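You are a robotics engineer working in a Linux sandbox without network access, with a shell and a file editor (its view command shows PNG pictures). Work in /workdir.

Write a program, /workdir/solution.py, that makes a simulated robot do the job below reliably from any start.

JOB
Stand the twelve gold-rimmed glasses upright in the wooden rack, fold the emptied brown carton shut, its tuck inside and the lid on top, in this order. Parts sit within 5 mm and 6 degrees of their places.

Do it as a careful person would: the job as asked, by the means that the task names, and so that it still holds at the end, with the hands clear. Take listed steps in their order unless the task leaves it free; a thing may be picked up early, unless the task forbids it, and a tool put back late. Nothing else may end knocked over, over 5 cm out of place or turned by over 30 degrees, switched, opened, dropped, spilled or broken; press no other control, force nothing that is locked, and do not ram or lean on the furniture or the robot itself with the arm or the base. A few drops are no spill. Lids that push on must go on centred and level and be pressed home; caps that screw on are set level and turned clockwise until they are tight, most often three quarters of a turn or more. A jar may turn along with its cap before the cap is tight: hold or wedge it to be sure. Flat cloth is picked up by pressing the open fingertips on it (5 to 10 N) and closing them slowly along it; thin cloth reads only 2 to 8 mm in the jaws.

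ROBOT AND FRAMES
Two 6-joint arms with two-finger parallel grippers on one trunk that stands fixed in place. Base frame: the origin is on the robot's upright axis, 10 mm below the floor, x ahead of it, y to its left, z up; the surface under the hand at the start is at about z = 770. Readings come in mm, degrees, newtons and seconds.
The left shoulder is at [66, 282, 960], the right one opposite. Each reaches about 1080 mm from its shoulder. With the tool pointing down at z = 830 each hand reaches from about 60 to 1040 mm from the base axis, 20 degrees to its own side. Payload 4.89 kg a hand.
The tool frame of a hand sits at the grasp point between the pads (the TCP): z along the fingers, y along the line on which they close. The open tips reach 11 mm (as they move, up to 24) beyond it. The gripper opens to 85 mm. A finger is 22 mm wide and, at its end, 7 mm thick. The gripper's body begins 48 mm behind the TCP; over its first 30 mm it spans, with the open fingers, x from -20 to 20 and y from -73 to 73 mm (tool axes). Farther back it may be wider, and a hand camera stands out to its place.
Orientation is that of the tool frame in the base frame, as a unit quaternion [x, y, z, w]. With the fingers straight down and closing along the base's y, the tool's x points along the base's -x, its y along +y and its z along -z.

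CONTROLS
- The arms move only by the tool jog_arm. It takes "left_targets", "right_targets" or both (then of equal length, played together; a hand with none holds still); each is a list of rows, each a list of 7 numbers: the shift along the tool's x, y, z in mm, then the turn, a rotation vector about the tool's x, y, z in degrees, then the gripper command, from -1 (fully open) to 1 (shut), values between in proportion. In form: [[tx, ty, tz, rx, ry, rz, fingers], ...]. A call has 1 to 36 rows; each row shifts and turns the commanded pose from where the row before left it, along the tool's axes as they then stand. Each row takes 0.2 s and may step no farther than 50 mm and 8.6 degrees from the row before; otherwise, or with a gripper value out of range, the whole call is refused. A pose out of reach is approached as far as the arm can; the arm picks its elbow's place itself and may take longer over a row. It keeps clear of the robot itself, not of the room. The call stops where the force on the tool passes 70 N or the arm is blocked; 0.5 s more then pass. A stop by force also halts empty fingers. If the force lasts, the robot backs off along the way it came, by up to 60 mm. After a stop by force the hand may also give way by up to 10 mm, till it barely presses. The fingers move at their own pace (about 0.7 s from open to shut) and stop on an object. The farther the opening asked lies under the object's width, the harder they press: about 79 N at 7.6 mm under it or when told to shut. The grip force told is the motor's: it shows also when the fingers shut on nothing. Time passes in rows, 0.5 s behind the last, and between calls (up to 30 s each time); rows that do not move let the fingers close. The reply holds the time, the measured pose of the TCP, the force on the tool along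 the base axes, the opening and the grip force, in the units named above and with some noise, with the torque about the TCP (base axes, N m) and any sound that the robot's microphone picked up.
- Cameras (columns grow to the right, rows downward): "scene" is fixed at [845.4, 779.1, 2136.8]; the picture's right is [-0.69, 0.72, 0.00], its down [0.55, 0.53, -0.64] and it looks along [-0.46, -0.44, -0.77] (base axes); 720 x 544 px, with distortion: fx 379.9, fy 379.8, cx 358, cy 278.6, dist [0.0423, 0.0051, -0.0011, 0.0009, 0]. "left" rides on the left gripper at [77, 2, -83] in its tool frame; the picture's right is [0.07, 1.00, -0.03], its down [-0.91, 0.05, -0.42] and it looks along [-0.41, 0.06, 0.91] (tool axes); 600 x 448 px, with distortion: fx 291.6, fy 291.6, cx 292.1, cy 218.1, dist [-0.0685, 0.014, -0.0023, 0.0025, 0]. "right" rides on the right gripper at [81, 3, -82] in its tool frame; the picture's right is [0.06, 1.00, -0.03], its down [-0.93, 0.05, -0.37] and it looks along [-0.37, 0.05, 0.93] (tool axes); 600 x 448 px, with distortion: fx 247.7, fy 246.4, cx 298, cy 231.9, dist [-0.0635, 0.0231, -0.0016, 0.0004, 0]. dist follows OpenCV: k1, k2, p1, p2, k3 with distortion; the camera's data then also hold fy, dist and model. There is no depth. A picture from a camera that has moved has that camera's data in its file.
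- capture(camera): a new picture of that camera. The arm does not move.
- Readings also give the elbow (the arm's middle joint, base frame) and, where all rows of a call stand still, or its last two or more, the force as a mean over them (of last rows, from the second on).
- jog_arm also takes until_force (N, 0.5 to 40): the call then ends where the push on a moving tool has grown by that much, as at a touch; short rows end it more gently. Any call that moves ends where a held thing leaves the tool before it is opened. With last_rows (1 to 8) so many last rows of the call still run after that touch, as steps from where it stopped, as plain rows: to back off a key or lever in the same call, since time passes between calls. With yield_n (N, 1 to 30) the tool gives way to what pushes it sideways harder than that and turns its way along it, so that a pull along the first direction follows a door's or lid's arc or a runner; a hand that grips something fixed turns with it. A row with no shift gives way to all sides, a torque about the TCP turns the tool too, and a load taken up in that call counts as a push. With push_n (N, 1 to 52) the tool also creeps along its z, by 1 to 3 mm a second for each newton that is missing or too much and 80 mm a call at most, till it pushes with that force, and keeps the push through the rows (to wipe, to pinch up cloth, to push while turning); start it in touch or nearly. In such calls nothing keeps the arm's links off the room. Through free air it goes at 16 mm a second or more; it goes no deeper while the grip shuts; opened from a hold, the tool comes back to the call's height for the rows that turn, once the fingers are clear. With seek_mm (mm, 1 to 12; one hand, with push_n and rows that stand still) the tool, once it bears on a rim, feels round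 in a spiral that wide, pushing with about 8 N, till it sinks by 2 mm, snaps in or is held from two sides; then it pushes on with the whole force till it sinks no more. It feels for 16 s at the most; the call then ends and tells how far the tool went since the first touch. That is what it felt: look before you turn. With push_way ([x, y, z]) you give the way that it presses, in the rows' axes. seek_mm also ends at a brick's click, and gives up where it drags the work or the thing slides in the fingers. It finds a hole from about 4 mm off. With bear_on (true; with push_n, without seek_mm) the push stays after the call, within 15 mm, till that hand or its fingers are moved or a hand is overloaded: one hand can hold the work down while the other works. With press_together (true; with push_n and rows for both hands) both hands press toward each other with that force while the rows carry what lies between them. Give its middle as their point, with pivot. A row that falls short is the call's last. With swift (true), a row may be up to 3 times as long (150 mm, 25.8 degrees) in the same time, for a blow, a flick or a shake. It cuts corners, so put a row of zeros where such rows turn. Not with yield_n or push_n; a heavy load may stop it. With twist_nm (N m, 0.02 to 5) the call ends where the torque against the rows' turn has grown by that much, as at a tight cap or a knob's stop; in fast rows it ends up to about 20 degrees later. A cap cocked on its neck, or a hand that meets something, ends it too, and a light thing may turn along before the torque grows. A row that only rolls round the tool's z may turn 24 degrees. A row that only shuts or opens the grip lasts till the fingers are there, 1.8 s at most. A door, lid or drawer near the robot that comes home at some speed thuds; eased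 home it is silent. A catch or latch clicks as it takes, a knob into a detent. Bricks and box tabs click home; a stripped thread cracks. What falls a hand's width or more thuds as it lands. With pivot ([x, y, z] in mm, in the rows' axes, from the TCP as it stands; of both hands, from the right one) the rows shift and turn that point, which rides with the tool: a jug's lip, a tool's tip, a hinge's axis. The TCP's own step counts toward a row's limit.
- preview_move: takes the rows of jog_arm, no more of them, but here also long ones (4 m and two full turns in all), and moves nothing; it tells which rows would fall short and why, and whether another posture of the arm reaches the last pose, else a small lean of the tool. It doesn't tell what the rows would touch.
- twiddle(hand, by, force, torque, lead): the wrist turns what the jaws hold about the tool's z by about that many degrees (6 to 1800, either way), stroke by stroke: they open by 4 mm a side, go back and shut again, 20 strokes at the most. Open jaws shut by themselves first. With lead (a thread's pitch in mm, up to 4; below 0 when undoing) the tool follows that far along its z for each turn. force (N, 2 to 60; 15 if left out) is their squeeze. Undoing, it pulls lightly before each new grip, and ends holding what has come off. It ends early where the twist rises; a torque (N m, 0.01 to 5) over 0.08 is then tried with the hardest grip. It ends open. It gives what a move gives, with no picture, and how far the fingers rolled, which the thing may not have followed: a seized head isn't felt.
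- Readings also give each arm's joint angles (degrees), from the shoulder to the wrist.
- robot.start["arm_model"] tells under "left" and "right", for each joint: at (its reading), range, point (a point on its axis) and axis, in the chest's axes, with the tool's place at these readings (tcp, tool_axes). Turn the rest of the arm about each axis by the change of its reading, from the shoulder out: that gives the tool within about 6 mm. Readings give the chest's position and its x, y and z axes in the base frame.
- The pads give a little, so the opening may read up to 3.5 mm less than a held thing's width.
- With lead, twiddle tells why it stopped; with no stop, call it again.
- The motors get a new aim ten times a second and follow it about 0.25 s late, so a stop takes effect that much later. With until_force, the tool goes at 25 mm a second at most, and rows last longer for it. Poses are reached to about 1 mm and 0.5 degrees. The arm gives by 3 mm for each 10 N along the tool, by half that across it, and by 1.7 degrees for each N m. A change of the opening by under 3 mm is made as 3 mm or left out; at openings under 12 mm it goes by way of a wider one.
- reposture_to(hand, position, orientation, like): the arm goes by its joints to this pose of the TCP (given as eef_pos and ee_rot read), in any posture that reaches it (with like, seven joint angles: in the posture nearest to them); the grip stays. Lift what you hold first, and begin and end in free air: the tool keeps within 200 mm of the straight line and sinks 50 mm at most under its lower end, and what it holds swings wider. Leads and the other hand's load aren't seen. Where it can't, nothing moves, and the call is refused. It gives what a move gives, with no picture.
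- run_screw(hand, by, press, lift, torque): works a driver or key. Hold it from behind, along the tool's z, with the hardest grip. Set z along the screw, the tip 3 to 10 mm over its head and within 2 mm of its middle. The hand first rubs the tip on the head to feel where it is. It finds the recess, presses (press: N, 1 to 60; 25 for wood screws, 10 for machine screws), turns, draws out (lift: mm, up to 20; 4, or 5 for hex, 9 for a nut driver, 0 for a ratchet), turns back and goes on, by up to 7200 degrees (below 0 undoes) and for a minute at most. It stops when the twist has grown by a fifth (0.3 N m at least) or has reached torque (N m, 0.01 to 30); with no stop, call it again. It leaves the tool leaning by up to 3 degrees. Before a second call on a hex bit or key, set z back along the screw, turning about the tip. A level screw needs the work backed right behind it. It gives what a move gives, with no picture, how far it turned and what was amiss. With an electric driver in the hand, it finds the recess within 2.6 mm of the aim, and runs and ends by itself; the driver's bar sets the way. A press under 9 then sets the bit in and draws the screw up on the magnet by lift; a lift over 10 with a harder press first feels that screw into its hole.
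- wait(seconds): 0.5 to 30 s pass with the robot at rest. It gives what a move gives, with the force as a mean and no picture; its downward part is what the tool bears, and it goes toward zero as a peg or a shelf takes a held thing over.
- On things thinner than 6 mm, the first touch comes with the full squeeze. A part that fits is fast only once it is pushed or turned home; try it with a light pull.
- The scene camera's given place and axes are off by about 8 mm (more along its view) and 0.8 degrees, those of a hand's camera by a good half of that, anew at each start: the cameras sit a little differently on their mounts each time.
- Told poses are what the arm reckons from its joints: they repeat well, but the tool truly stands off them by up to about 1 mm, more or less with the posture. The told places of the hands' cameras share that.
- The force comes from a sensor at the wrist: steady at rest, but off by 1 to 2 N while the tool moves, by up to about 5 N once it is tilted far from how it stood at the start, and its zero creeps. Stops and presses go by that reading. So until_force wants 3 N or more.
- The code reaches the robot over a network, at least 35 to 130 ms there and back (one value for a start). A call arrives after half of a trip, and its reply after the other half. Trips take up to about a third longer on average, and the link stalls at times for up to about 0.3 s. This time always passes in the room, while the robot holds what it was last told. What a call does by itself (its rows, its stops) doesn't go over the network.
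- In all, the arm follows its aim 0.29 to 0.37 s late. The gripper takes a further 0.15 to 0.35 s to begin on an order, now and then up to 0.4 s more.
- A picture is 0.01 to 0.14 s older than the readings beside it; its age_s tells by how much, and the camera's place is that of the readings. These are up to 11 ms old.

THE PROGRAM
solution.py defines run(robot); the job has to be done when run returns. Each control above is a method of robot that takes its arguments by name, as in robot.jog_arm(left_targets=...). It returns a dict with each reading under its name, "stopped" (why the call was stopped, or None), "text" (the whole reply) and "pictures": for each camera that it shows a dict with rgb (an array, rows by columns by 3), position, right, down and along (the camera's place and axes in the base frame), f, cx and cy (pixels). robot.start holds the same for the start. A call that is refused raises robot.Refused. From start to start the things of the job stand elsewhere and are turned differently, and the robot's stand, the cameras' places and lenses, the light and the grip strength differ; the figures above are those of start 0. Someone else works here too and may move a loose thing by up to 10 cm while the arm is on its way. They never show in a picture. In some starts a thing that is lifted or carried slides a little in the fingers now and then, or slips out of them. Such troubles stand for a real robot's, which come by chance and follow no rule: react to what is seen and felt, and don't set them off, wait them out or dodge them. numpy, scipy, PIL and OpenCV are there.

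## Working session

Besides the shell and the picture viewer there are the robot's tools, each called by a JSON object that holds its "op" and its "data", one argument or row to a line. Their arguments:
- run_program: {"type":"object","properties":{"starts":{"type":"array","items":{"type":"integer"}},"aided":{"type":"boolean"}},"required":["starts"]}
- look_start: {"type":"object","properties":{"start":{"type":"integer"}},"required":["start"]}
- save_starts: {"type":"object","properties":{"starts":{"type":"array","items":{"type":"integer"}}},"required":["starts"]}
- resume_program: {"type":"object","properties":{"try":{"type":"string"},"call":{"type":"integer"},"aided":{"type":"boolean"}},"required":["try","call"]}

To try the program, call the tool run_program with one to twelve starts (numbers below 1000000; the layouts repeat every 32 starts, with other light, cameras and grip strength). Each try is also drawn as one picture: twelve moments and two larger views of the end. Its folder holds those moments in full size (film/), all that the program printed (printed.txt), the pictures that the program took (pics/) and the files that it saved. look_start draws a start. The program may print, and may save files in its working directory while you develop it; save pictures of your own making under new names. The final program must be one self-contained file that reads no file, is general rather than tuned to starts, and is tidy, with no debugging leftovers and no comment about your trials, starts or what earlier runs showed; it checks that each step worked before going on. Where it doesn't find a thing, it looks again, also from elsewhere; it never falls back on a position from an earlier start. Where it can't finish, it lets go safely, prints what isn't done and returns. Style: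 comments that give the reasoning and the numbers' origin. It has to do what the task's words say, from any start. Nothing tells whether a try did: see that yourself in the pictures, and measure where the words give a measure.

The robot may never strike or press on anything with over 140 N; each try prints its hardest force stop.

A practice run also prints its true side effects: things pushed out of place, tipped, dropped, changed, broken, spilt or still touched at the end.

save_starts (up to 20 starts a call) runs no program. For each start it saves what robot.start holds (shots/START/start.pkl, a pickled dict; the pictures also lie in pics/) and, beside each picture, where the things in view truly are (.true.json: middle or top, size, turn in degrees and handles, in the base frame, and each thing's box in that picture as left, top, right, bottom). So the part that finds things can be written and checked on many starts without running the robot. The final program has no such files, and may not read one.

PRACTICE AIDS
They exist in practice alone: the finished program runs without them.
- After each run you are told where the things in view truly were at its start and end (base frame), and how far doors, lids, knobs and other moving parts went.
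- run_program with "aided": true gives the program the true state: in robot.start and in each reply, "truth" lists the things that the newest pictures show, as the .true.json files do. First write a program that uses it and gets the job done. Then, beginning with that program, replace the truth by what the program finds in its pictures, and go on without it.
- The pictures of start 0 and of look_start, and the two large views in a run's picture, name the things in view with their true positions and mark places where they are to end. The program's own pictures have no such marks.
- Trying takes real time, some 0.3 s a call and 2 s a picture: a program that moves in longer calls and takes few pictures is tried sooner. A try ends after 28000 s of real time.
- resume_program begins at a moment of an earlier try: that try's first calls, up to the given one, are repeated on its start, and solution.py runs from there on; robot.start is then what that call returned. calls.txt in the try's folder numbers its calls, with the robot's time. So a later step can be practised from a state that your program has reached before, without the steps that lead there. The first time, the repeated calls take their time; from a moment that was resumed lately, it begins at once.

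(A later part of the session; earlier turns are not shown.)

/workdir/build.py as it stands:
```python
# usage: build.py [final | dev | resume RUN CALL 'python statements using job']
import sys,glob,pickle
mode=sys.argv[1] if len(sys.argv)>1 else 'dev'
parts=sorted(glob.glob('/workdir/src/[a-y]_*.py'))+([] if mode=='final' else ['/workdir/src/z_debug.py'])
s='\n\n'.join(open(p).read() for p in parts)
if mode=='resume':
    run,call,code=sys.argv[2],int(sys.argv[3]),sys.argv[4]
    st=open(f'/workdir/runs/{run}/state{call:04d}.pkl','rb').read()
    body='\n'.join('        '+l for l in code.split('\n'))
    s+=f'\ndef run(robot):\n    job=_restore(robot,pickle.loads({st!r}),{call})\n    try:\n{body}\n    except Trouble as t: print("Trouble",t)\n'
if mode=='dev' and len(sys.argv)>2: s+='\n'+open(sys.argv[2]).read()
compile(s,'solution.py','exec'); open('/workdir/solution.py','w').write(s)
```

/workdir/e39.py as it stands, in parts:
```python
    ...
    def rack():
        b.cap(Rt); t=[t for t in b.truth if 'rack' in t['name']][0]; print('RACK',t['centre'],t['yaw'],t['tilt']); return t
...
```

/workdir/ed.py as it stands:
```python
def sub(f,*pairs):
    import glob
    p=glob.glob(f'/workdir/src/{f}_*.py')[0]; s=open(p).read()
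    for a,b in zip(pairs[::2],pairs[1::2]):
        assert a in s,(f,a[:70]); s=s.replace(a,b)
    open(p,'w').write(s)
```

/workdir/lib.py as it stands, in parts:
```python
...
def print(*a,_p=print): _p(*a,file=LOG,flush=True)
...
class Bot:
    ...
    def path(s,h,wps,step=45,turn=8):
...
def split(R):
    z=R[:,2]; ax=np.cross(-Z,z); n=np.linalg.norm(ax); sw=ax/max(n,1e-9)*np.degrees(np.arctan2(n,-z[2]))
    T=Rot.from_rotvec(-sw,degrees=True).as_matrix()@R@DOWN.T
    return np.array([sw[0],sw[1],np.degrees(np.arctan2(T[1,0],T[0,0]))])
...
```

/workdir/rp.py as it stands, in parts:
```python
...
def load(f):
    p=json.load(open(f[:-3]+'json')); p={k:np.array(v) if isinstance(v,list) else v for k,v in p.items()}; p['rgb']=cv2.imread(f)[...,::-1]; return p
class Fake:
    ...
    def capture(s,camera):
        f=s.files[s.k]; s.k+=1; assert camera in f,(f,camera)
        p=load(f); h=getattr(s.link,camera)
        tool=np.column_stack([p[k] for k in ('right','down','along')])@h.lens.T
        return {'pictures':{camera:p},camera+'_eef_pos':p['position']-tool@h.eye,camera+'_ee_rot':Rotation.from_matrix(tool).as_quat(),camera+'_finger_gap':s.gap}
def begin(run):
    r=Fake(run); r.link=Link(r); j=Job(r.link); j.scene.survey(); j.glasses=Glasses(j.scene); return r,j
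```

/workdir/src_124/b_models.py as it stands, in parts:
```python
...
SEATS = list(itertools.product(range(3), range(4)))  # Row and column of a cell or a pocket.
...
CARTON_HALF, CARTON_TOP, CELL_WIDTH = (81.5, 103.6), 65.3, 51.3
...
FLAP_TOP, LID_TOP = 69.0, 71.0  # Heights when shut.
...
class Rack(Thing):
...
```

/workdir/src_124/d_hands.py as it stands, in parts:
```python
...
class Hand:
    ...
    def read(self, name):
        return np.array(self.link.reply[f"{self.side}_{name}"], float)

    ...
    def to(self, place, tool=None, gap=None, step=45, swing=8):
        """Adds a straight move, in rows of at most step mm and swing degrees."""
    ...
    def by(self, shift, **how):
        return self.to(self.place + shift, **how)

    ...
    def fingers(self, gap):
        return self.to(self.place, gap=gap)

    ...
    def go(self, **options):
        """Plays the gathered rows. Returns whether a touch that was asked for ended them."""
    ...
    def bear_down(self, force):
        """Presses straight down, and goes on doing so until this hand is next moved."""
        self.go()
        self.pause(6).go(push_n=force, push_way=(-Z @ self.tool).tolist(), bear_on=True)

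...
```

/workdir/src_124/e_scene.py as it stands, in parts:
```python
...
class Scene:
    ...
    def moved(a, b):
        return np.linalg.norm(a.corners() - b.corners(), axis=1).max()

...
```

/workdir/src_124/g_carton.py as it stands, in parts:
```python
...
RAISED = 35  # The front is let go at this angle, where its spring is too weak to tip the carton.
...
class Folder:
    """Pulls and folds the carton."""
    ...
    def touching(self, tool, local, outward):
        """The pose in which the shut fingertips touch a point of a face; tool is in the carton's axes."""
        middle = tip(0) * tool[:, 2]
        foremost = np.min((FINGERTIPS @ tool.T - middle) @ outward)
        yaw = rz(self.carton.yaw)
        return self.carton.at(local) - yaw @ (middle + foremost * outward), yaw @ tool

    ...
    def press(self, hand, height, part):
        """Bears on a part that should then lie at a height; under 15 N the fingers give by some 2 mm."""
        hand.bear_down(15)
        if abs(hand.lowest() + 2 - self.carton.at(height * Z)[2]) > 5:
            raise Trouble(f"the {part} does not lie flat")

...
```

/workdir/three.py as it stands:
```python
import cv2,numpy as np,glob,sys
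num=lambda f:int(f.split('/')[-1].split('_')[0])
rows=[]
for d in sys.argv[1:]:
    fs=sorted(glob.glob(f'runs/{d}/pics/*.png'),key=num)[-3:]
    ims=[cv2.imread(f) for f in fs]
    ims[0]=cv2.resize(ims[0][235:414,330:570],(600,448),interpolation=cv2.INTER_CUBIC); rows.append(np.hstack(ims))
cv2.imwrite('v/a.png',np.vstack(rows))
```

```bash
cd /workdir && python3 - <<'E'
import json,glob
d=json.load(open('shots/244/pics/000_scene.true.json'))
print(type(d), list(d)[:10])
for k,v in d.items():
    if isinstance(v,list):
        for t in v:
            if 'shot' not in str(t.get('name')): print(t)
    else: print(k,v)
E
```

```text
<class 'dict'> ['time_s', 'things']
time_s 0.0
{'name': 'wooden glass rack', 'centre': [673.0, -185.0, 765.0], 'size': [266.0, 201.0, 19.0], 'yaw': -112.0, 'tilt': 0, 'foot_top_z': [756.0, 775.0], 'box': [367, 354, 495, 449]}
{'name': 'brown carton', 'centre': [771.0, 73.0, 790.0], 'size': [216.0, 170.0, 68.0], 'yaw': -104.0, 'tilt': 0, 'foot_top_z': [756.0, 824.0], 'box': [468, 321, 576, 405]}
{'name': 'kitchen scale tare button', 'centre': [618.0, 368.0, 775.0], 'handles': [[618.0, 368.0, 776.0]], 'moves': 'slides', 'axis': [0.0, 0.0, -1.0], 'now': -0.0, 'shut_open': [0.0, 2.0]}
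{'name': 'measuring jug', 'centre': [909.0, -232.0, 828.0], 'size': [173.0, 120.0, 145.0], 'yaw': -68.0, 'tilt': 0, 'foot_top_z': [756.0, 901.0], 'handles': [[940.0, -307.0, 836.0]], 'box': [475, 403, 545, 505]}
```

View /workdir/start0/pics/000_left.png

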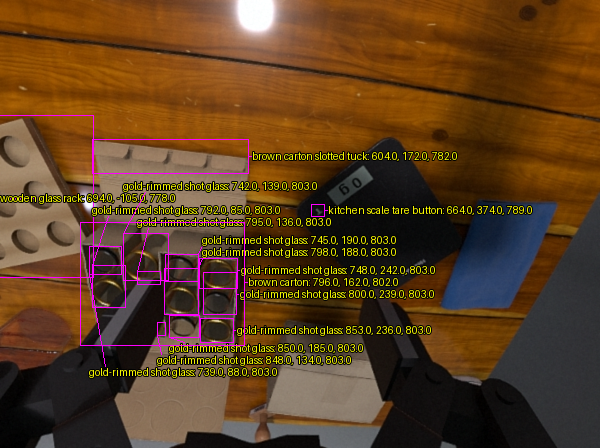

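```bash
cd /workdir && cat > /tmp/peek2.py <<'E'
def run(robot):
    s = robot.start
    for h in ("left", "right"):
        print(h, [s[h + "_" + k] for k in ("eef_pos", "ee_rot", "force", "finger_gap")])
    T = {}
    for c in ("scene", "left", "right"):
        T.update({t['name']: t for t in robot.capture(camera=c)["truth"] if 'brown' in t['name']})
    for n, t in T.items(): print(t)
E
cp /tmp/peek2.py solution.py
```

```text
(no output)
```

{"op": "resume_program", "data": {
  "try": "125_start244",
  "call": 384,
  "aided": true
}}

```text
start 244: the program ran to its end; ended at 853 s after 3 calls; force stops 0; side effects: dozen carton lid is still touched; dozen carton flap is still touched; picture: runs/130_start244/film.png
truly, at the start (base frame, mm): wooden glass rack middle [673.0, -185.0, 765.0], turned -112.0 degrees; gold-rimmed shot glass middle [844.0, 137.0, 791.0], turned -104.0 degrees; gold-rimmed shot glass middle [831.0, 85.0, 791.0], turned -104.0 degrees; gold-rimmed shot glass middle [818.0, 33.0, 791.0], turned -104.0 degrees; gold-rimmed shot glass middle [805.0, -18.0, 791.0], turned -104.0 degrees; gold-rimmed shot glass middle [791.0, 151.0, 791.0], turned -104.0 degrees; gold-rimmed shot glass middle [778.0, 99.0, 791.0], turned -104.0 degrees; gold-rimmed shot glass middle [765.0, 47.0, 791.0], turned -104.0 degrees; gold-rimmed shot glass middle [752.0, -5.0, 791.0], turned -104.0 degrees; gold-rimmed shot glass middle [737.0, 164.0, 791.0], turned -104.0 degrees; gold-rimmed shot glass middle [724.0, 112.0, 791.0], turned -104.0 degrees; gold-rimmed shot glass middle [711.0, 60.0, 791.0], turned -104.0 degrees; gold-rimmed shot glass middle [698.0, 9.0, 791.0], turned -104.0 degrees; brown carton middle [771.0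, 73.0, 790.0], turned -104.0 degrees; kitchen scale tare button middle [618.0, 368.0, 775.0], slid to -0.0 (shut 0.0, open 2.0); measuring jug middle [909.0, -232.0, 828.0], turned -68.0 degrees
truly, at the end (base frame, mm): wooden glass rack middle [673.0, -185.0, 765.0], turned -112.0 degrees; gold-rimmed shot glass middle [685.0, -155.0, 797.0], turned -103.0 degrees; gold-rimmed shot glass middle [638.0, -274.0, 797.0], turned 27.0 degrees; gold-rimmed shot glass middle [578.0, -250.0, 797.0], turned -104.0 degrees; gold-rimmed shot glass middle [662.0, -214.0, 797.0], turned 36.0 degrees; gold-rimmed shot glass middle [698.0, -298.0, 797.0], turned 28.0 degrees; gold-rimmed shot glass middle [710.0, -96.0, 797.0], turned -102.0 degrees; gold-rimmed shot glass middle [722.0, -239.0, 797.0], turned 27.0 degrees; gold-rimmed shot glass middle [601.0, -191.0, 797.0], turned -102.0 degrees; gold-rimmed shot glass middle [625.0, -132.0, 797.0], turned -103.0 degrees; gold-rimmed shot glass middle [743.0, -179.0, 797.0], turned 25.0 degrees; gold-rimmed shot glass middle [650.0, -73.0, 797.0], turned -104.0 degrees; gold-rimmed shot glass middle [770.0, -118.0, 797.0], turned 33.0 degrees; brown carton middle [599.0, 105.0, 790.0], turned -90.0 degrees; brown carton top flap middle [541.0, 105.0, 827.0], turned to -0.0 degrees (shut 0.0, open 100.0); brown carton slotted tuck middle [568.0, 105.0, 817.0], turned to 2.7 degrees (shut 0.0, open 80.0)
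truly, parts that move: kitchen scale tare button slides from 0 (shut) to 2 (open) mm: -0 at the start, -0 to -0 on the way, -0 at the end; brown carton top flap turns from 0 (shut) to 100 (open) degrees: -0 at the start, -0 to -0 on the way, -0 at the end; brown carton slotted tuck turns from 0 (shut) to 80 (open) degrees: 2.7 at the start, 2.7 to 2.7 on the way, 2.7 at the end
left [[589.7, 194.2, 859.8], [0.692, 0.688, -0.155, 0.154], [-3.7, -1.0, 14.6], 0.0]
right [[540.8, 65.6, 848.5], [0.119, 0.928, 0.341, 0.088], [-2.5, 1.5, 14.4], 0.0]
{'name': 'brown carton', 'centre': [599.0, 105.0, 790.0], 'size': [216.0, 170.0, 68.0], 'yaw': -90.0, 'tilt': 0, 'foot_top_z': [756.0, 824.0]}
{'name': 'brown carton top flap', 'centre': [541.0, 105.0, 827.0], 'handles': [[567.0, 105.0, 827.0]], 'moves': 'turns', 'axis': [0.0, -1.0, 0.0], 'pivot': [513.0, 105.0, 826.0], 'now': -0.0, 'shut_open': [0.0, 100.0]}
{'name': 'brown carton slotted tuck', 'centre': [568.0, 105.0, 817.0], 'moves': 'turns', 'axis': [0.0, 1.0, 0.0], 'pivot': [568.0, 105.0, 827.0], 'now': 2.7, 'shut_open': [0.0, 80.0]}
```

```bash
cd /workdir && python3 three.py 130_start244; head -3 e2[0-9].py e3[0-9].py e40.py x?.py | cut -c1-170 | head -100
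```

```text
==> e20.py <==
def run(robot):
    b=Bot(robot); b.g={L:1,Rt:1}
    b.still(L,5,push_n=8); sync(b,L); p,R=b.cmd[L]

==> e21.py <==
yaw=2.; C=np.array([687.5,168,769.])
def run(robot):
    b=Bot(robot); b.g={L:1,Rt:1}

==> e22.py <==
def run(robot):
    global yaw,C
    b=Bot(robot)

==> e23.py <==
yaw=2.; C=np.array([688.5,168,769.])
def run(robot):
    b=Bot(robot); b.g={L:1,Rt:1}

==> e24.py <==
def run(robot):
    global yaw,C
    b=Bot(robot)

==> e25.py <==
def run(robot):
    global yaw,C
    b=Bot(robot)

==> e26.py <==
yaw=17.8; C=np.array([705.6,232.3,767.]); sc=.995
def run(robot):
    b=Bot(robot); b.g[L]=1

==> e27.py <==
def run(robot):
    b=Bot(robot); L,Rt='left','right'
    pk=np.array([694,-105,769+18])+rz(16)@[-62.5,-31,0]

==> e28.py <==
def run(robot):
    b=Bot(robot); b.g={L:1,Rt:1}
    b.show(L); b.show(Rt)

==> e29.py <==
def run(robot):
    b=Bot(robot); b.g={L:1,Rt:1}
    b.show(L); b.show(Rt)

==> e30.py <==
def run(robot):
    b=Bot(robot); b.g={L:-1,Rt:1}
    p,R=b.cmd[L]; p=p-3.3*Z; b.cmd[L]=(p,R); c=np.array([539,221,0.]); n=rz(16)@[0,1,0]; t=rz(16)@[1,0,0]

==> e31.py <==
def run(robot):
    global yaw,C
    b=Bot(robot)

==> e32.py <==
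yaw=-1.4; C=np.array([796.5,147,769.])
def run(robot):
    global C

==> e33.py <==
yaw=1.; C=np.array([638,163,769.])
def run(robot):
    b=Bot(robot); b.g={L:1,Rt:1}

==> e34.py <==
def run(robot):
    global C,yaw
    b=Bot(robot); b.g={L:1,Rt:1}

==> e35.py <==
yaw=2.5; C=np.array([690,153,769.])
def run(robot):
    b=Bot(robot); b.g={L:1,Rt:1}

==> e36.py <==
yaw=2.5; C=np.array([690,153,769.])
def run(robot):
    global C,yaw

==> e37.py <==
yaw=3.3; C=np.array([491.7,214.1,769.])
def run(robot):
    b=Bot(robot); b.g={L:G(70),Rt:G(70)}; z0=769; K=np.array([665,-76,855.])

==> e38.py <==
yaw=2.5; C=np.array([690,153,769.])
def run(robot):
    global C,yaw

==> e39.py <==
yaw=2.5; C=np.array([690,153,769.])
def run(robot):
    global C,yaw
```

View /workdir/v/a.png

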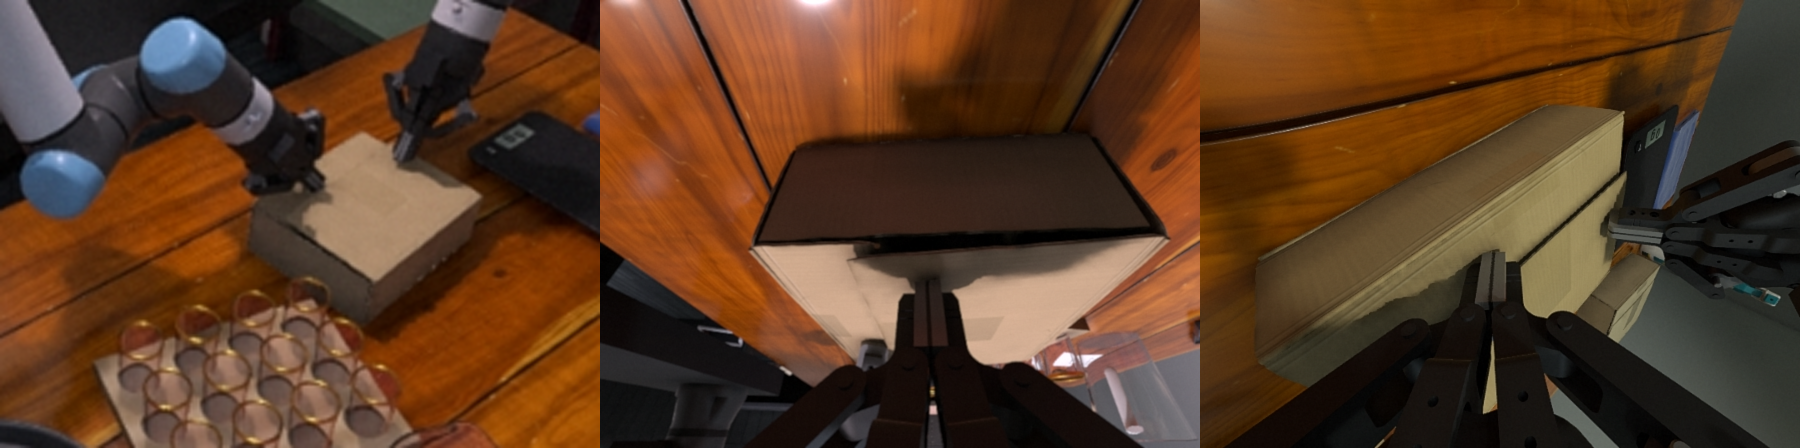

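```bash
cd /workdir && cat > t54.py <<'E'
from rp import *
import os
r,j=begin('125_start244'); s=j.scene
print(s.size,s.table,s.rack.place,s.rack.yaw,s.carton.place,s.carton.yaw)
s.home=Rack(s.rack.place,s.rack.yaw,s.size)
j.fold_before=min(s.rack.place[0]-40,s.carton.place[0]-130)
j.folder=Folder(s); j.glasses.racked=set(SEATS); j.glasses.upright=[]; j.glasses.upturned=[]
plain=lambda o:{k:v for k,v in vars(o).items() if not isinstance(v,(Hand,Link,Scene,Thing,Glasses,Folder,Load))}
os.makedirs('st244',exist_ok=True)
for call,xy,lg,rg in ((384,[599,105],0,0),(369,[599,105],14,0),(388,[599,105],0,0),(410,[590,104],14,0)):
    s.carton.place[:2]=xy; s.carton.yaw=0.0; j.left.gap=lg; j.right.gap=rg
    pickle.dump({n:plain(o) for n,o in dict(job=j,scene=s,left=j.left,right=j.right,rack=s.rack,carton=s.carton,home=s.home,glasses=j.glasses,folder=j.folder).items()},open(f'st244/state{call:04d}.pkl','wb'))
print(plain(j.glasses).keys())
E
python3 t54.py; cat src/e_scene.py; sed -n 1,25p src/b_models.py
```

```text
1.0494022751370276 755.889043680969 [ 673.3 -184.9  755.9] -21.844524830083873 [773.2  74.3 755.9] -14.327201657088699
dict_keys(['size', 'height', 'upright', 'upturned', 'racked', 'loose'])
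# ------------------------------------------------------------------- keeping track of the things


class Scene:
    """Where rack and carton stand."""

    def __init__(self, link):
        self.left, self.right = link.left, link.right
        self.rack = self.carton = self.size = self.table = None
        self.home = None  # Where the rack is to stand while it is filled.

    def survey(self):
        """Finds rack and carton, their size and the table's height, and sets the cameras right."""
        for _ in range(3):
            views = self.discover()
            # Twists far apart tell a mount's error from a thing's place; the leans give the height.
            for hand, target, poses in (
                    (self.left, (self.rack.place + self.carton.place) / 2, ((0, -5), (90, 15), (-70, 5), (-150, 30))),
                    (self.right, self.rack.place, ((-90, 15), (0, -10), (70, 5), (150, 30)))):
                views += [hand.look_at(target + 35 * Z, 290, rz(twist) @ ry(lean) @ DOWN) for twist, lean in poses]
                hand.park().go()
            sightings = []
            for view, thing in itertools.product(views, (self.rack, self.carton)):
                if view.sees(thing.edges()[0]).mean() > 0.5:
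                    sizes = thing.size * np.linspace(0.96, 1.04, 5)
                    found = search(view, type(thing), thing.place, 200, [thing.yaw], sizes)
                    if refine(view, found, free_size=True) > 0.5 and apart(found.place, thing.place) < 30:
                        sightings.append((view, thing, match(view, found, 1.5)))
            mounts = self.left.mount, self.right.mount
            if all(sum(view.mount is mount for view, _, _ in sightings) >= 4 for mount in mounts):
                error = adjust(sightings, self.rack, self.carton, mounts)
                if error < 0.4 and all(agreement(view, thing) > 0.4 for view, thing, _ in sightings):
                    self.size, self.table = self.rack.size, self.rack.place[2]
                    return
            for mount in mounts:  # The views disagree, as when a thing was moved meanwhile.
                mount[:] = 0
        raise Trouble("the views of rack and carton do not agree")

    def discover(self):
        """Looks over the table from 46 cm until both things are found; returns the views."""
        views, found = [], {}
        for hand, spot in ((self.left, (730, 100)), (self.right, (700, -100)), (self.left, (620, 280)),
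                           (self.right, (600, -280)), (self.left, (830, 150)), (self.right, (830, 0))):
            other = self.right if hand is self.left else self.left
            other.park().go()
            middle = np.array([*spot, TABLE], float)
            views.append(hand.look_at(middle, 460, DOWN))
            for kind in {Rack, Carton} - set(found):
                thing = search(views[-1], kind, middle, 400, np.arange(-50, 51, 2), np.arange(0.88, 1.13, 0.03))
                if refine(views[-1], thing, free_size=True) > 0.55 and views[-1].sees(thing.edges()[0]).mean() > 0.7:
                    found[kind] = thing
            if len(found) == 2 and len(views) >= 2:
                self.rack, self.carton = found[Rack], found[Carton]
                self.right.park().go()
                return views
        raise Trouble("rack and carton were not both found")

    @staticmethod
    def sight(view, thing, swing):
        """A thing as it now shows within 15 cm and swing degrees of where it was, or None."""
        found = search(view, type(thing), thing.place, 300, thing.yaw + np.arange(-swing, swing + 1, 2), [thing.size])
        # A full rack still shows some 0.4 of its outline; chance edges bear out up to 0.3.
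        return found if refine(view, found) > 0.33 and view.sees(found.edges()[0]).mean() > 0.4 else None

    @staticmethod
    def moved(a, b):
        return np.linalg.norm(a.corners() - b.corners(), axis=1).max()

    def follow(self, view, thing, limit=np.inf):
        """Takes a thing's place from a view, if it shows within a limit of the old; returns whether it did."""
        found = self.sight(view, thing, 10)
        if not found or self.moved(found, thing) > limit:
            return False
        thing.place, thing.yaw = found.place, found.yaw
        return True

    def yard(self):
        """Spots on the free table, 45 mm before the rack's right half and 70 mm apart."""
        racks = [rack for rack in (self.home, self.rack) if rack.place[2] == self.table]
        nearest = min(racks, key=lambda rack: rack.place[0])
        return nearest.at([[-RACK_HALF[0] - 45, -30 - 70 * k / self.size, 0] for k in range(3)])

    def locate(self, hand, thing, tool=None):
        """Finds a thing again from well above it, if need be from further places; returns the view."""
        tool = hand.tool if tool is None else tool
        hand.rise(thing.place[2] + 170)
        for x, y, distance in ((0, 0, 320), (-60, 0, 400), (0, 90, 400), (0, -90, 400), (80, 0, 400)):
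            view = hand.look_at(thing.place + [x, y, 20], distance, tool)
            found = self.sight(view, thing, 44)
            if found:
                thing.place, thing.yaw = found.place, found.yaw
                return view
        raise Trouble(f"the {thing.name} was not found again")

    def approach(self, hand, thing, pose):
        """Goes to a pose that depends on a thing, and follows if that was moved; returns the view from there."""
        for _ in range(4):
            view = hand.to(*pose()).look()
            if self.follow(view, thing, 6):
                return view
            before = copy.deepcopy(thing)
            self.locate(hand, thing)
            if self.moved(before, thing) < 3:  # It was only hidden from close by.
                return hand.to(*pose()).look()
        raise Trouble(f"the {thing.name} does not stay put")
# ---------------------------------------------------------------------------------- the things

SEATS = list(itertools.product(range(3), range(4)))  # Row and column of a cell or a pocket.
GLASS_HEIGHT, GLASS_RIM, GLASS_FOOT = 63.3, 45.8, 39.0  # The foot's width is taken 11 mm up.
RACK_HALF, RACK_TOP, POCKET_DEPTH = (96.6, 127.5), 18.0, 10.0
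CARTON_HALF, CARTON_TOP, CELL_WIDTH = (81.5, 103.6), 65.3, 51.3
FRONT_WALL, FLAP, BACK_WALL, LID = 66.0, 53.0, 68.0, 124.0  # From crease to crease.
FLAP_TOP, LID_TOP = 69.0, 71.0  # Heights when shut.


def pocket(seat):
    """The middle of a pocket's mouth, in the rack's axes."""
    return np.array([61.8 * (seat[0] - 1), 61.8 * (seat[1] - 1.5), RACK_TOP])


def cell(seat):
    """The top of a glass in a cell, in the carton's axes; it is level with the dividers."""
    return np.array([52.8 * (seat[0] - 1), CELL_WIDTH * (seat[1] - 1.5), CARTON_TOP])


def glass_outline():
    """Points on the foot's edge, the rim and both sides of a glass seen along y, and short strokes along them."""
    foot, rim = np.array([18.5, 0, -31]), np.array([22.7, 0, 31])
    circles = np.array([rz(angle) @ end for end in (foot, rim) for angle in range(15, 360, 30)])
    side, rise = np.linspace(foot, rim, 9)[1::2], np.tile((rim - foot) / 4, (4, 1))
```

```bash
cd /workdir && cat > /tmp/e.py <<'E'
import sys; sys.path.insert(0,'/workdir')
from ed import sub
sub('g',
'''    def press(self, hand, height, part):
        """Bears on a part that should then lie at a height; under 15 N the fingers give by some 2 mm."""
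        hand.bear_down(15)
''','''    def check_flat(self, hand, height, part):
        """The part that a hand bears on has to lie at a height; the fingers give by some 2 mm on it."""
''',
'''        hand.to(*self.touching(tool, [26, v, CARTON_TOP + 30], Z)).by(-27 * self.size * Z, step=15)
        self.press(hand, CARTON_TOP, "carton")
''','''        hand.to(*self.touching(tool, [26, v, CARTON_TOP + 30], Z)).by(-27 * self.size * Z, step=15).bear_down()
        self.check_flat(hand, CARTON_TOP, "carton")
''',
'''        self.press(right, FLAP_TOP, "flap")
''','''        right.bear_down()
        self.check_flat(right, FLAP_TOP, "flap")
''',
'''        self.press(left, LID_TOP, "lid")
        self.right.by(40 * Z, step=10)
''','''        left.bear_down()
        self.right.by(40 * Z - 12 * back, step=10).go()  # Away from the lid's edge, which may rest on its fingers.
        left.bear_down()
        self.check_flat(left, LID_TOP, "lid")
''',
'(34, 10, 10, 29)','(34, 10, 10, 26)')
sub('d',
'''    def bear_down(self, force):
        """Presses straight down, and goes on doing so until this hand is next moved."""
''','''    def bear_down(self, force=15):
        """Presses straight down, and goes on doing so until this hand is next moved."""
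''')
E
python3 /tmp/e.py; grep -n "bear_down\|\.press(" src/*.py
python3 build.py resume ../st244 384 'f=job.folder; left=job.left
print(left.lowest()+2-f.carton.at(LID_TOP*Z)[2])
job.right.by(40*Z-12*X,step=10).go()
print(left.lowest()+2-f.carton.at(LID_TOP*Z)[2], left.read("force"))
left.bear_down()
print(left.lowest()+2-f.carton.at(LID_TOP*Z)[2], left.read("force"))
for c in ("scene","left","right"): print([(t["name"],t.get("now"),t["centre"]) for t in robot.capture(camera=c)["truth"] if "brown" in t["name"]])'
```

```text
src/d_hands.py:173:    def bear_down(self, force=15):
src/g_carton.py:58:        hand.to(*self.touching(tool, [26, v, CARTON_TOP + 30], Z)).by(-27 * self.size * Z, step=15).bear_down()
src/g_carton.py:92:        right.bear_down()
src/g_carton.py:118:        left.bear_down()
src/g_carton.py:120:        left.bear_down()
```

{"op": "resume_program", "data": {
  "try": "125_start244",
  "call": 384,
  "aided": true
}}

```text
start 244: the program ran to its end; ended at 857 s after 7 calls; force stops 0; side effects: dozen carton lid is still touched; picture: runs/131_start244/film.png
truly, at the start (base frame, mm): wooden glass rack middle [673.0, -185.0, 765.0], turned -112.0 degrees; gold-rimmed shot glass middle [844.0, 137.0, 791.0], turned -104.0 degrees; gold-rimmed shot glass middle [831.0, 85.0, 791.0], turned -104.0 degrees; gold-rimmed shot glass middle [818.0, 33.0, 791.0], turned -104.0 degrees; gold-rimmed shot glass middle [805.0, -18.0, 791.0], turned -104.0 degrees; gold-rimmed shot glass middle [791.0, 151.0, 791.0], turned -104.0 degrees; gold-rimmed shot glass middle [778.0, 99.0, 791.0], turned -104.0 degrees; gold-rimmed shot glass middle [765.0, 47.0, 791.0], turned -104.0 degrees; gold-rimmed shot glass middle [752.0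, -5.0, 791.0], turned -104.0 degrees; gold-rimmed shot glass middle [737.0, 164.0, 791.0], turned -104.0 degrees; gold-rimmed shot glass middle [724.0, 112.0, 791.0], turned -104.0 degrees; gold-rimmed shot glass middle [711.0, 60.0, 791.0], turned -104.0 degrees; gold-rimmed shot glass middle [698.0, 9.0, 791.0], turned -104.0 degrees; brown carton middle [771.0, 73.0, 790.0], turned -104.0 degrees; kitchen scale tare button middle [618.0, 368.0, 775.0], slid to -0.0 (shut 0.0, open 2.0); measuring jug middle [909.0, -232.0, 828.0], turned -68.0 degrees
truly, at the end (base frame, mm): wooden glass rack middle [673.0, -185.0, 765.0], turned -112.0 degrees; gold-rimmed shot glass middle [685.0, -155.0, 797.0], turned -103.0 degrees; gold-rimmed shot glass middle [638.0, -274.0, 797.0], turned 27.0 degrees; gold-rimmed shot glass middle [578.0, -250.0, 797.0], turned -104.0 degrees; gold-rimmed shot glass middle [662.0, -214.0, 797.0], turned 36.0 degrees; gold-rimmed shot glass middle [698.0, -298.0, 797.0], turned 28.0 degrees; gold-rimmed shot glass middle [710.0, -96.0, 797.0], turned -102.0 degrees; gold-rimmed shot glass middle [722.0, -239.0, 797.0], turned 27.0 degrees; gold-rimmed shot glass middle [601.0, -191.0, 797.0], turned -102.0 degrees; gold-rimmed shot glass middle [625.0, -132.0, 797.0], turned -103.0 degrees; gold-rimmed shot glass middle [743.0, -179.0, 797.0], turned 25.0 degrees; gold-rimmed shot glass middle [650.0, -73.0, 797.0], turned -104.0 degrees; gold-rimmed shot glass middle [770.0, -118.0, 797.0], turned 33.0 degrees; brown carton middle [599.0, 105.0, 790.0], turned -90.0 degrees; brown carton top flap middle [541.0, 105.0, 827.0], turned to -0.0 degrees (shut 0.0, open 100.0); brown carton slotted tuck middle [568.0, 105.0, 817.0], turned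 to 2.7 degrees (shut 0.0, open 80.0)
truly, parts that move: kitchen scale tare button slides from 0 (shut) to 2 (open) mm: -0 at the start, -0 to -0 on the way, -0 at the end; brown carton top flap turns from 0 (shut) to 100 (open) degrees: -0 at the start, -0 to -0 on the way, -0 at the end; brown carton slotted tuck turns from 0 (shut) to 80 (open) degrees: 2.7 at the start, 2.7 to 2.7 on the way, 2.7 at the end
5.003240376427243
2.2774322625987224 [-6.2  0.9 15.9]
1.7774322625987224 [-6.3  0.3 13.7]
[('brown carton', None, [599.0, 105.0, 790.0]), ('brown carton top flap', -0.0, [541.0, 105.0, 827.0]), ('brown carton slotted tuck', 2.7, [568.0, 105.0, 817.0])]
[('brown carton', None, [599.0, 105.0, 790.0]), ('brown carton top flap', -0.0, [541.0, 105.0, 827.0]), ('brown carton slotted tuck', 2.7, [568.0, 105.0, 817.0])]
[('brown carton', None, [599.0, 105.0, 790.0]), ('brown carton top flap', -0.0, [541.0, 105.0, 827.0]), ('brown carton slotted tuck', 2.7, [568.0, 105.0, 817.0])]
```

```bash
cd /workdir && cat > /tmp/e.py <<'E'
import sys; sys.path.insert(0,'/workdir')
from ed import sub
sub('g','''which may rest on its fingers.
        left.bear_down()
''','''which may rest on its fingers.
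''')
E
python3 /tmp/e.py
cat > /tmp/st.txt <<'E'
f=job.folder; right=job.right
def st(a):
    T={t["name"].split()[-1]:t for t in robot.capture(camera="right")["truth"] if "brown" in t["name"]}
    print(a, right.read("force"), {k:(t.get("now"), t.get("pivot",t["centre"])) for k,t in T.items()})
E
python3 build.py resume ../st244 410 "$(cat /tmp/st.txt)
st(0)
f.pin(f.left, rz(-90) @ DOWN, [0, 50, 180], 0)
for k,angle in enumerate(np.linspace(RAISED, 180, 108)):
    right.to(*f.propping(angle))
    if k%9==0 or k==107: right.go(); st(round(angle))
"
```

```text
(no output)
```

{"op": "resume_program", "data": {
  "try": "125_start244",
  "call": 410,
  "aided": true
}}

```text
start 244: the program ran to its end; ended at 940 s after 33 calls; force stops 0; side effects: dozen carton is still touched; dozen carton flap is still touched; dozen carton tuck is still touched; picture: runs/132_start244/film.png
truly, at the start (base frame, mm): wooden glass rack middle [673.0, -185.0, 765.0], turned -112.0 degrees; gold-rimmed shot glass middle [844.0, 137.0, 791.0], turned -104.0 degrees; gold-rimmed shot glass middle [831.0, 85.0, 791.0], turned -104.0 degrees; gold-rimmed shot glass middle [818.0, 33.0, 791.0], turned -104.0 degrees; gold-rimmed shot glass middle [805.0, -18.0, 791.0], turned -104.0 degrees; gold-rimmed shot glass middle [791.0, 151.0, 791.0], turned -104.0 degrees; gold-rimmed shot glass middle [778.0, 99.0, 791.0], turned -104.0 degrees; gold-rimmed shot glass middle [765.0, 47.0, 791.0], turned -104.0 degrees; gold-rimmed shot glass middle [752.0, -5.0, 791.0], turned -104.0 degrees; gold-rimmed shot glass middle [737.0, 164.0, 791.0], turned -104.0 degrees; gold-rimmed shot glass middle [724.0, 112.0, 791.0], turned -104.0 degrees; gold-rimmed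 shot glass middle [711.0, 60.0, 791.0], turned -104.0 degrees; gold-rimmed shot glass middle [698.0, 9.0, 791.0], turned -104.0 degrees; brown carton middle [771.0, 73.0, 790.0], turned -104.0 degrees; kitchen scale tare button middle [618.0, 368.0, 775.0], slid to -0.0 (shut 0.0, open 2.0); measuring jug middle [909.0, -232.0, 828.0], turned -68.0 degrees
truly, at the end (base frame, mm): wooden glass rack middle [673.0, -185.0, 765.0], turned -112.0 degrees; gold-rimmed shot glass middle [685.0, -155.0, 797.0], turned -103.0 degrees; gold-rimmed shot glass middle [638.0, -274.0, 797.0], turned 27.0 degrees; gold-rimmed shot glass middle [578.0, -250.0, 797.0], turned -104.0 degrees; gold-rimmed shot glass middle [662.0, -214.0, 797.0], turned 36.0 degrees; gold-rimmed shot glass middle [698.0, -298.0, 797.0], turned 28.0 degrees; gold-rimmed shot glass middle [710.0, -96.0, 797.0], turned -102.0 degrees; gold-rimmed shot glass middle [722.0, -239.0, 797.0], turned 27.0 degrees; gold-rimmed shot glass middle [601.0, -191.0, 797.0], turned -102.0 degrees; gold-rimmed shot glass middle [625.0, -132.0, 797.0], turned -103.0 degrees; gold-rimmed shot glass middle [743.0, -179.0, 797.0], turned 25.0 degrees; gold-rimmed shot glass middle [650.0, -73.0, 797.0], turned -104.0 degrees; gold-rimmed shot glass middle [770.0, -118.0, 797.0], turned 33.0 degrees; brown carton middle [590.0, 104.0, 789.0], turned -90.0 degrees; brown carton slotted tuck middle [540.0, 104.0, 831.0], turned to -8.4 degrees (shut 0.0, open 80.0); brown carton top flap middle [509.0, 105.0, 831.0], turned to -0.0 degrees (shut 0.0, open 100.0)
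truly, parts that move: kitchen scale tare button slides from 0 (shut) to 2 (open) mm: -0 at the start, -0 to -0 on the way, -0 at the end; brown carton top flap turns from 0 (shut) to 100 (open) degrees: -0 at the start, -0 to 88.9 on the way, -0 at the end; brown carton slotted tuck turns from 0 (shut) to 80 (open) degrees: 2.7 at the start, -10.1 to 2.7 on the way, -8.4 at the end; brown carton back wall turns from 0 (shut) to 90 (open) degrees: 90 at the start, 90 to 90 on the way, 90 at the end; brown carton front wall turns from 0 (shut) to 90 (open) degrees: 90 at the start, 90 to 90 on the way, 90 at the end
0 [-2.9  2.8 -1.3] {'carton': (None, [591.0, 104.0, 790.0]), 'tuck': (-9.1, [404.0, 105.0, 821.0]), 'flap': (62.6, [442.0, 105.0, 781.0])}
35 [-2.6  3.  -1.7] {'carton': (None, [591.0, 104.0, 789.0]), 'tuck': (-9.1, [412.0, 105.0, 826.0]), 'flap': (51.4, [442.0, 105.0, 780.0])}
47 [-3.1  2.4 -1.3] {'carton': (None, [591.0, 104.0, 789.0]), 'tuck': (-9.1, [438.0, 105.0, 841.0]), 'flap': (31.3, [444.0, 105.0, 786.0])}
59 [-2.3  2.4 -0.7] {'carton': (None, [591.0, 104.0, 789.0]), 'flap': (15.3, [447.0, 105.0, 792.0]), 'tuck': (-9.1, [462.0, 105.0, 845.0])}
72 [-2.6  2.  -0.7] {'carton': (None, [591.0, 104.0, 789.0]), 'flap': (0.3, [451.0, 105.0, 797.0]), 'tuck': (-9.1, [482.0, 105.0, 842.0])}
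84 [-2.8  2.3 -0.2] {'carton': (None, [591.0, 104.0, 789.0]), 'flap': (-0.0, [462.0, 105.0, 809.0]), 'tuck': (-9.1, [503.0, 105.0, 845.0])}
96 [-2.2  2.5 -0.7] {'carton': (None, [591.0, 104.0, 789.0]), 'flap': (-0.0, [466.0, 105.0, 812.0]), 'tuck': (-9.1, [510.0, 105.0, 845.0])}
108 [-2.9  2.  -0.8] {'carton': (None, [591.0, 104.0, 789.0]), 'flap': (-0.0, [465.0, 105.0, 812.0]), 'tuck': (-9.0, [509.0, 105.0, 845.0])}
120 [-2.3  2.1 -0.8] {'carton': (None, [591.0, 104.0, 789.0]), 'tuck': (-9.0, [509.0, 105.0, 845.0]), 'flap': (-0.0, [465.0, 105.0, 812.0])}
133 [-1.9  1.6  0.4] {'carton': (None, [591.0, 104.0, 789.0]), 'tuck': (-9.0, [510.0, 105.0, 845.0]), 'flap': (-0.0, [466.0, 105.0, 813.0])}
145 [-1.1  2.9  1.8] {'carton': (None, [591.0, 104.0, 789.0]), 'tuck': (-9.0, [516.0, 105.0, 844.0]), 'flap': (-0.0, [470.0, 105.0, 815.0])}
157 [-1.3  2.1  3.8] {'carton': (None, [591.0, 104.0, 789.0]), 'tuck': (-9.0, [523.0, 104.0, 843.0]), 'flap': (-0.0, [474.0, 105.0, 818.0])}
169 [1.1 2.7 8.6] {'carton': (None, [591.0, 104.0, 789.0]), 'tuck': (-8.5, [530.0, 104.0, 842.0]), 'flap': (-0.0, [479.0, 105.0, 820.0])}
180 [ 4.3  3.8 15. ] {'carton': (None, [590.0, 104.0, 789.0]), 'tuck': (-8.4, [535.0, 104.0, 840.0]), 'flap': (-0.0, [483.0, 105.0, 822.0])}
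```

```bash
cd /workdir && cat > /tmp/e.py <<'E'
import sys; sys.path.insert(0,'/workdir')
from ed import sub
sub('g','''        They begin 19 mm from the flap's end and slide to 13 mm past its crease, so the wall rises first.
        """
        along = np.interp(angle, (RAISED, 75, 90, 180), (34, 10, 10, 26))
''','''        They begin 19 mm from the flap's end and slide to 10 mm past its crease, so the wall rises first.
        From there on they keep within 76 mm of the wall's foot, so they stay on a flap that folds early.
        """
        along = np.interp(angle, (RAISED, 75, 140, 180), (34, 10, 11, 26))
''')
E
python3 /tmp/e.py
python3 build.py resume ../st244 410 "$(cat /tmp/st.txt)
f.pin(f.left, rz(-90) @ DOWN, [0, 50, 180], 0)
for k,angle in enumerate(np.linspace(RAISED, 180, 108)):
    right.to(*f.propping(angle))
    if k>30 and k%9==0 or k==107: right.go(); st(round(angle))
right.bear_down(); st(999); print(right.lowest()+2-f.carton.at(FLAP_TOP*Z)[2])
f.fold_lid(); st(999); print(f.left.lowest()+2-f.carton.at(LID_TOP*Z)[2])
"
```

```text
(no output)
```

{"op": "resume_program", "data": {
  "try": "125_start244",
  "call": 410,
  "aided": true
}}

```text
start 244: the program ran to its end; ended at 976 s after 35 calls; force stops 0; side effects: dozen carton is still touched; picture: runs/133_start244/film.png
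truly, at the start (base frame, mm): wooden glass rack middle [673.0, -185.0, 765.0], turned -112.0 degrees; gold-rimmed shot glass middle [844.0, 137.0, 791.0], turned -104.0 degrees; gold-rimmed shot glass middle [831.0, 85.0, 791.0], turned -104.0 degrees; gold-rimmed shot glass middle [818.0, 33.0, 791.0], turned -104.0 degrees; gold-rimmed shot glass middle [805.0, -18.0, 791.0], turned -104.0 degrees; gold-rimmed shot glass middle [791.0, 151.0, 791.0], turned -104.0 degrees; gold-rimmed shot glass middle [778.0, 99.0, 791.0], turned -104.0 degrees; gold-rimmed shot glass middle [765.0, 47.0, 791.0], turned -104.0 degrees; gold-rimmed shot glass middle [752.0, -5.0, 791.0], turned -104.0 degrees; gold-rimmed shot glass middle [737.0, 164.0, 791.0], turned -104.0 degrees; gold-rimmed shot glass middle [724.0, 112.0, 791.0], turned -104.0 degrees; gold-rimmed shot glass middle [711.0, 60.0, 791.0], turned -104.0 degrees; gold-rimmed shot glass middle [698.0, 9.0, 791.0], turned -104.0 degrees; brown carton middle [771.0, 73.0, 790.0], turned -104.0 degrees; kitchen scale tare button middle [618.0, 368.0, 775.0], slid to -0.0 (shut 0.0, open 2.0); measuring jug middle [909.0, -232.0, 828.0], turned -68.0 degrees
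truly, at the end (base frame, mm): wooden glass rack middle [673.0, -185.0, 765.0], turned -112.0 degrees; gold-rimmed shot glass middle [685.0, -155.0, 797.0], turned -103.0 degrees; gold-rimmed shot glass middle [638.0, -274.0, 797.0], turned 27.0 degrees; gold-rimmed shot glass middle [578.0, -250.0, 797.0], turned -104.0 degrees; gold-rimmed shot glass middle [662.0, -214.0, 797.0], turned 36.0 degrees; gold-rimmed shot glass middle [698.0, -298.0, 797.0], turned 28.0 degrees; gold-rimmed shot glass middle [710.0, -96.0, 797.0], turned -102.0 degrees; gold-rimmed shot glass middle [722.0, -239.0, 797.0], turned 27.0 degrees; gold-rimmed shot glass middle [601.0, -191.0, 797.0], turned -102.0 degrees; gold-rimmed shot glass middle [625.0, -132.0, 797.0], turned -103.0 degrees; gold-rimmed shot glass middle [743.0, -179.0, 797.0], turned 25.0 degrees; gold-rimmed shot glass middle [650.0, -73.0, 797.0], turned -104.0 degrees; gold-rimmed shot glass middle [770.0, -118.0, 797.0], turned 33.0 degrees; brown carton middle [588.0, 104.0, 790.0], turned -90.0 degrees; brown carton slotted tuck middle [425.0, 106.0, 828.0], turned to -8.9 degrees (shut 0.0, open 80.0); brown carton top flap middle [426.0, 106.0, 797.0], turned to 33.0 degrees (shut 0.0, open 100.0)
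truly, parts that move: kitchen scale tare button slides from 0 (shut) to 2 (open) mm: -0 at the start, -0 to -0 on the way, -0 at the end; brown carton slotted tuck turns from 0 (shut) to 80 (open) degrees: -9.1 at the start, -9.1 to -8.9 on the way, -8.9 at the end; brown carton top flap turns from 0 (shut) to 100 (open) degrees: 62.7 at the start, -0 to 62.7 on the way, 33 at the end
84 [-2.4  2.2 -0.2] {'carton': (None, [591.0, 104.0, 789.0]), 'flap': (-0.0, [461.0, 105.0, 809.0]), 'tuck': (-9.1, [503.0, 105.0, 845.0])}
96 [-2.4  1.9  0. ] {'carton': (None, [591.0, 104.0, 789.0]), 'flap': (-0.0, [466.0, 105.0, 813.0]), 'tuck': (-9.1, [511.0, 104.0, 845.0])}
108 [-2.6  1.7 -0.4] {'carton': (None, [591.0, 104.0, 789.0]), 'flap': (-0.0, [467.0, 105.0, 814.0]), 'tuck': (-9.1, [513.0, 104.0, 845.0])}
120 [-2.5  2.  -0.1] {'carton': (None, [591.0, 104.0, 789.0]), 'flap': (-0.0, [469.0, 105.0, 815.0]), 'tuck': (-9.0, [515.0, 104.0, 844.0])}
133 [-2.   2.2 -0.1] {'carton': (None, [590.0, 104.0, 789.0]), 'flap': (0.1, [472.0, 105.0, 817.0]), 'tuck': (-9.0, [520.0, 104.0, 844.0])}
145 [-1.9  2.2  0.2] {'carton': (None, [590.0, 104.0, 789.0]), 'flap': (0.0, [476.0, 105.0, 819.0]), 'tuck': (-9.0, [525.0, 104.0, 843.0])}
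157 [-1.2  2.2 -0.1] {'carton': (None, [590.0, 104.0, 789.0]), 'flap': (-0.0, [480.0, 105.0, 821.0]), 'tuck': (-8.9, [531.0, 104.0, 841.0])}
169 [-2.   2.   0.4] {'carton': (None, [590.0, 104.0, 789.0]), 'flap': (0.0, [488.0, 105.0, 823.0]), 'tuck': (-8.9, [541.0, 104.0, 838.0])}
180 [-0.4  2.1  0.1] {'carton': (None, [590.0, 104.0, 789.0]), 'flap': (-0.0, [495.0, 105.0, 825.0]), 'tuck': (-8.9, [549.0, 104.0, 834.0])}
999 [ 3.1  0.7 14.3] {'carton': (None, [590.0, 104.0, 789.0]), 'flap': (-0.0, [503.0, 105.0, 826.0]), 'tuck': (-8.9, [558.0, 104.0, 828.0])}
-1.1168250581056327
Trouble the lid does not lie flat
```

```bash
cd /workdir && tail -12 runs/133_start244/log.txt | cut -c1-200
```

```text
    lowest 66.0
== fold_lid () after call 427
c428  l t941 arrive<fold_lid [619.4 104.3 983.9] e [ -0.4  -0.1 -11.9] F [-0.2 -0.4 -0.4] gap 0.0   
c429  l t944 feel<fold_lid [900.  180.4 882.2] e [ 0.2 -0.7 -0.9] F [-0.6 -0.1 -0.3] gap 0.0   
c430  l t949 feel<fold_lid [899.6 179.8 782.2] e [-0.2 -1.3 -0.9] F [-0.4 -0.6  0.2] gap 0.0   
c431  l t957 bear_down<fold_lid [822.2 180.9 876. ] e [242.6 -12.7  16.5] F [-0.3  0.  -0.2] gap 0.0   
c432  l t965 bear_down<fold_lid [697.7 184.7 910.8] e [118.1  -8.9  51.3] F [-0.4 -0.3  0.1] gap 0.0   
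c433  l t973 bear_down<fold_lid [580.  193.1 858.9] e [ 0.4 -0.5 -0.6] F [-1.  -0.9  0. ] gap 0.0   
c434  l t974 bear_down<fold_lid [579.2 193.  828.5] e [ -0.4  -0.6 -31. ] F [-1.1 -0.9  0.6] gap 0.0   
c435  r t976 fold_lid [515.8  64.2 881.1] e [ -0.4   0.1 -11.4] F [-1.3  1.8 -0.9] gap 0.0   
    lowest 31.8
!! TROUBLE fold_lid Trouble('the lid does not lie flat')
```

View /workdir/runs/133_start244/film.png

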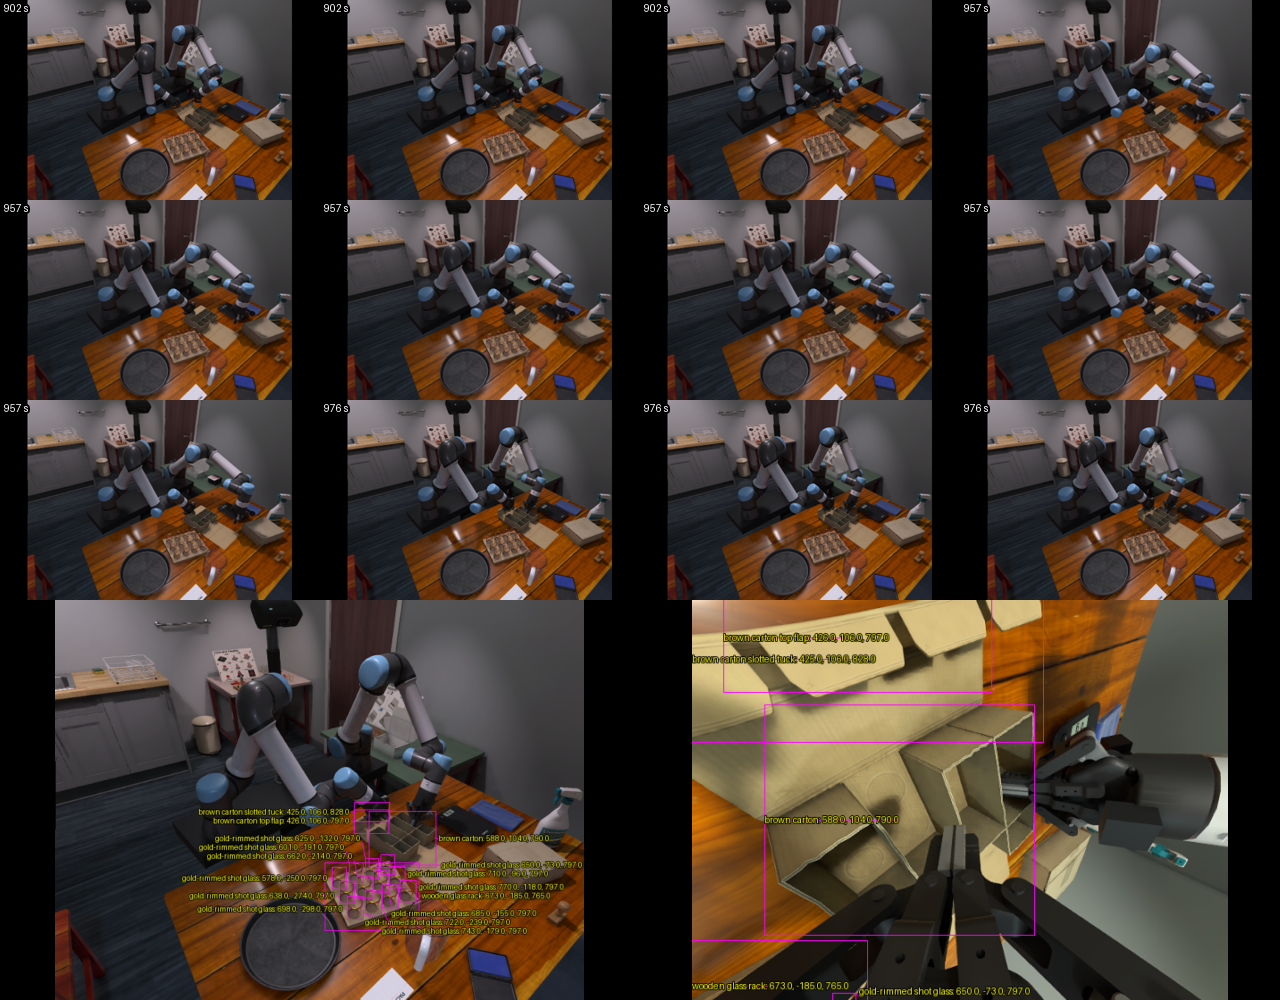

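```bash
cd /workdir && tail -2 runs/125_start244/calls.txt; cat > solution.py <<'E'
import numpy as np
def run(robot):
    def st():
        T = {}
        for c in ("scene", "left", "right"):
            T.update({t['name']: t for t in robot.capture(camera=c)["truth"] if 'brown' in t['name']})
        print({n[13:]:(t.get('now'),t.get('pivot',t['centre'])) for n,t in T.items()})
    st()
    robot.wait(seconds=30); st()
E
grep -l "for .* in range" e*.py x*.py | tr '\n' ' '; ls runs | wc -l; grep -il "fatigue\|repeat\|cycle" e*.py x*.py runs/*/solution.py | head
```

```text
489 1102.5 s jog_arm
490 1105.9 s jog_arm
e19.py e2.py e25.py e37.py e40.py e5.py e6.py e7.py e8.py e8b.py x1.py 243
runs/075_start31/solution.py
runs/075_start33/solution.py
runs/075_start34/solution.py
runs/076_start33/solution.py
runs/077_start33/solution.py
runs/078_start33/solution.py
runs/079_start33/solution.py
runs/080_start33/solution.py
runs/081_start31/solution.py
runs/081_start33/solution.py
```

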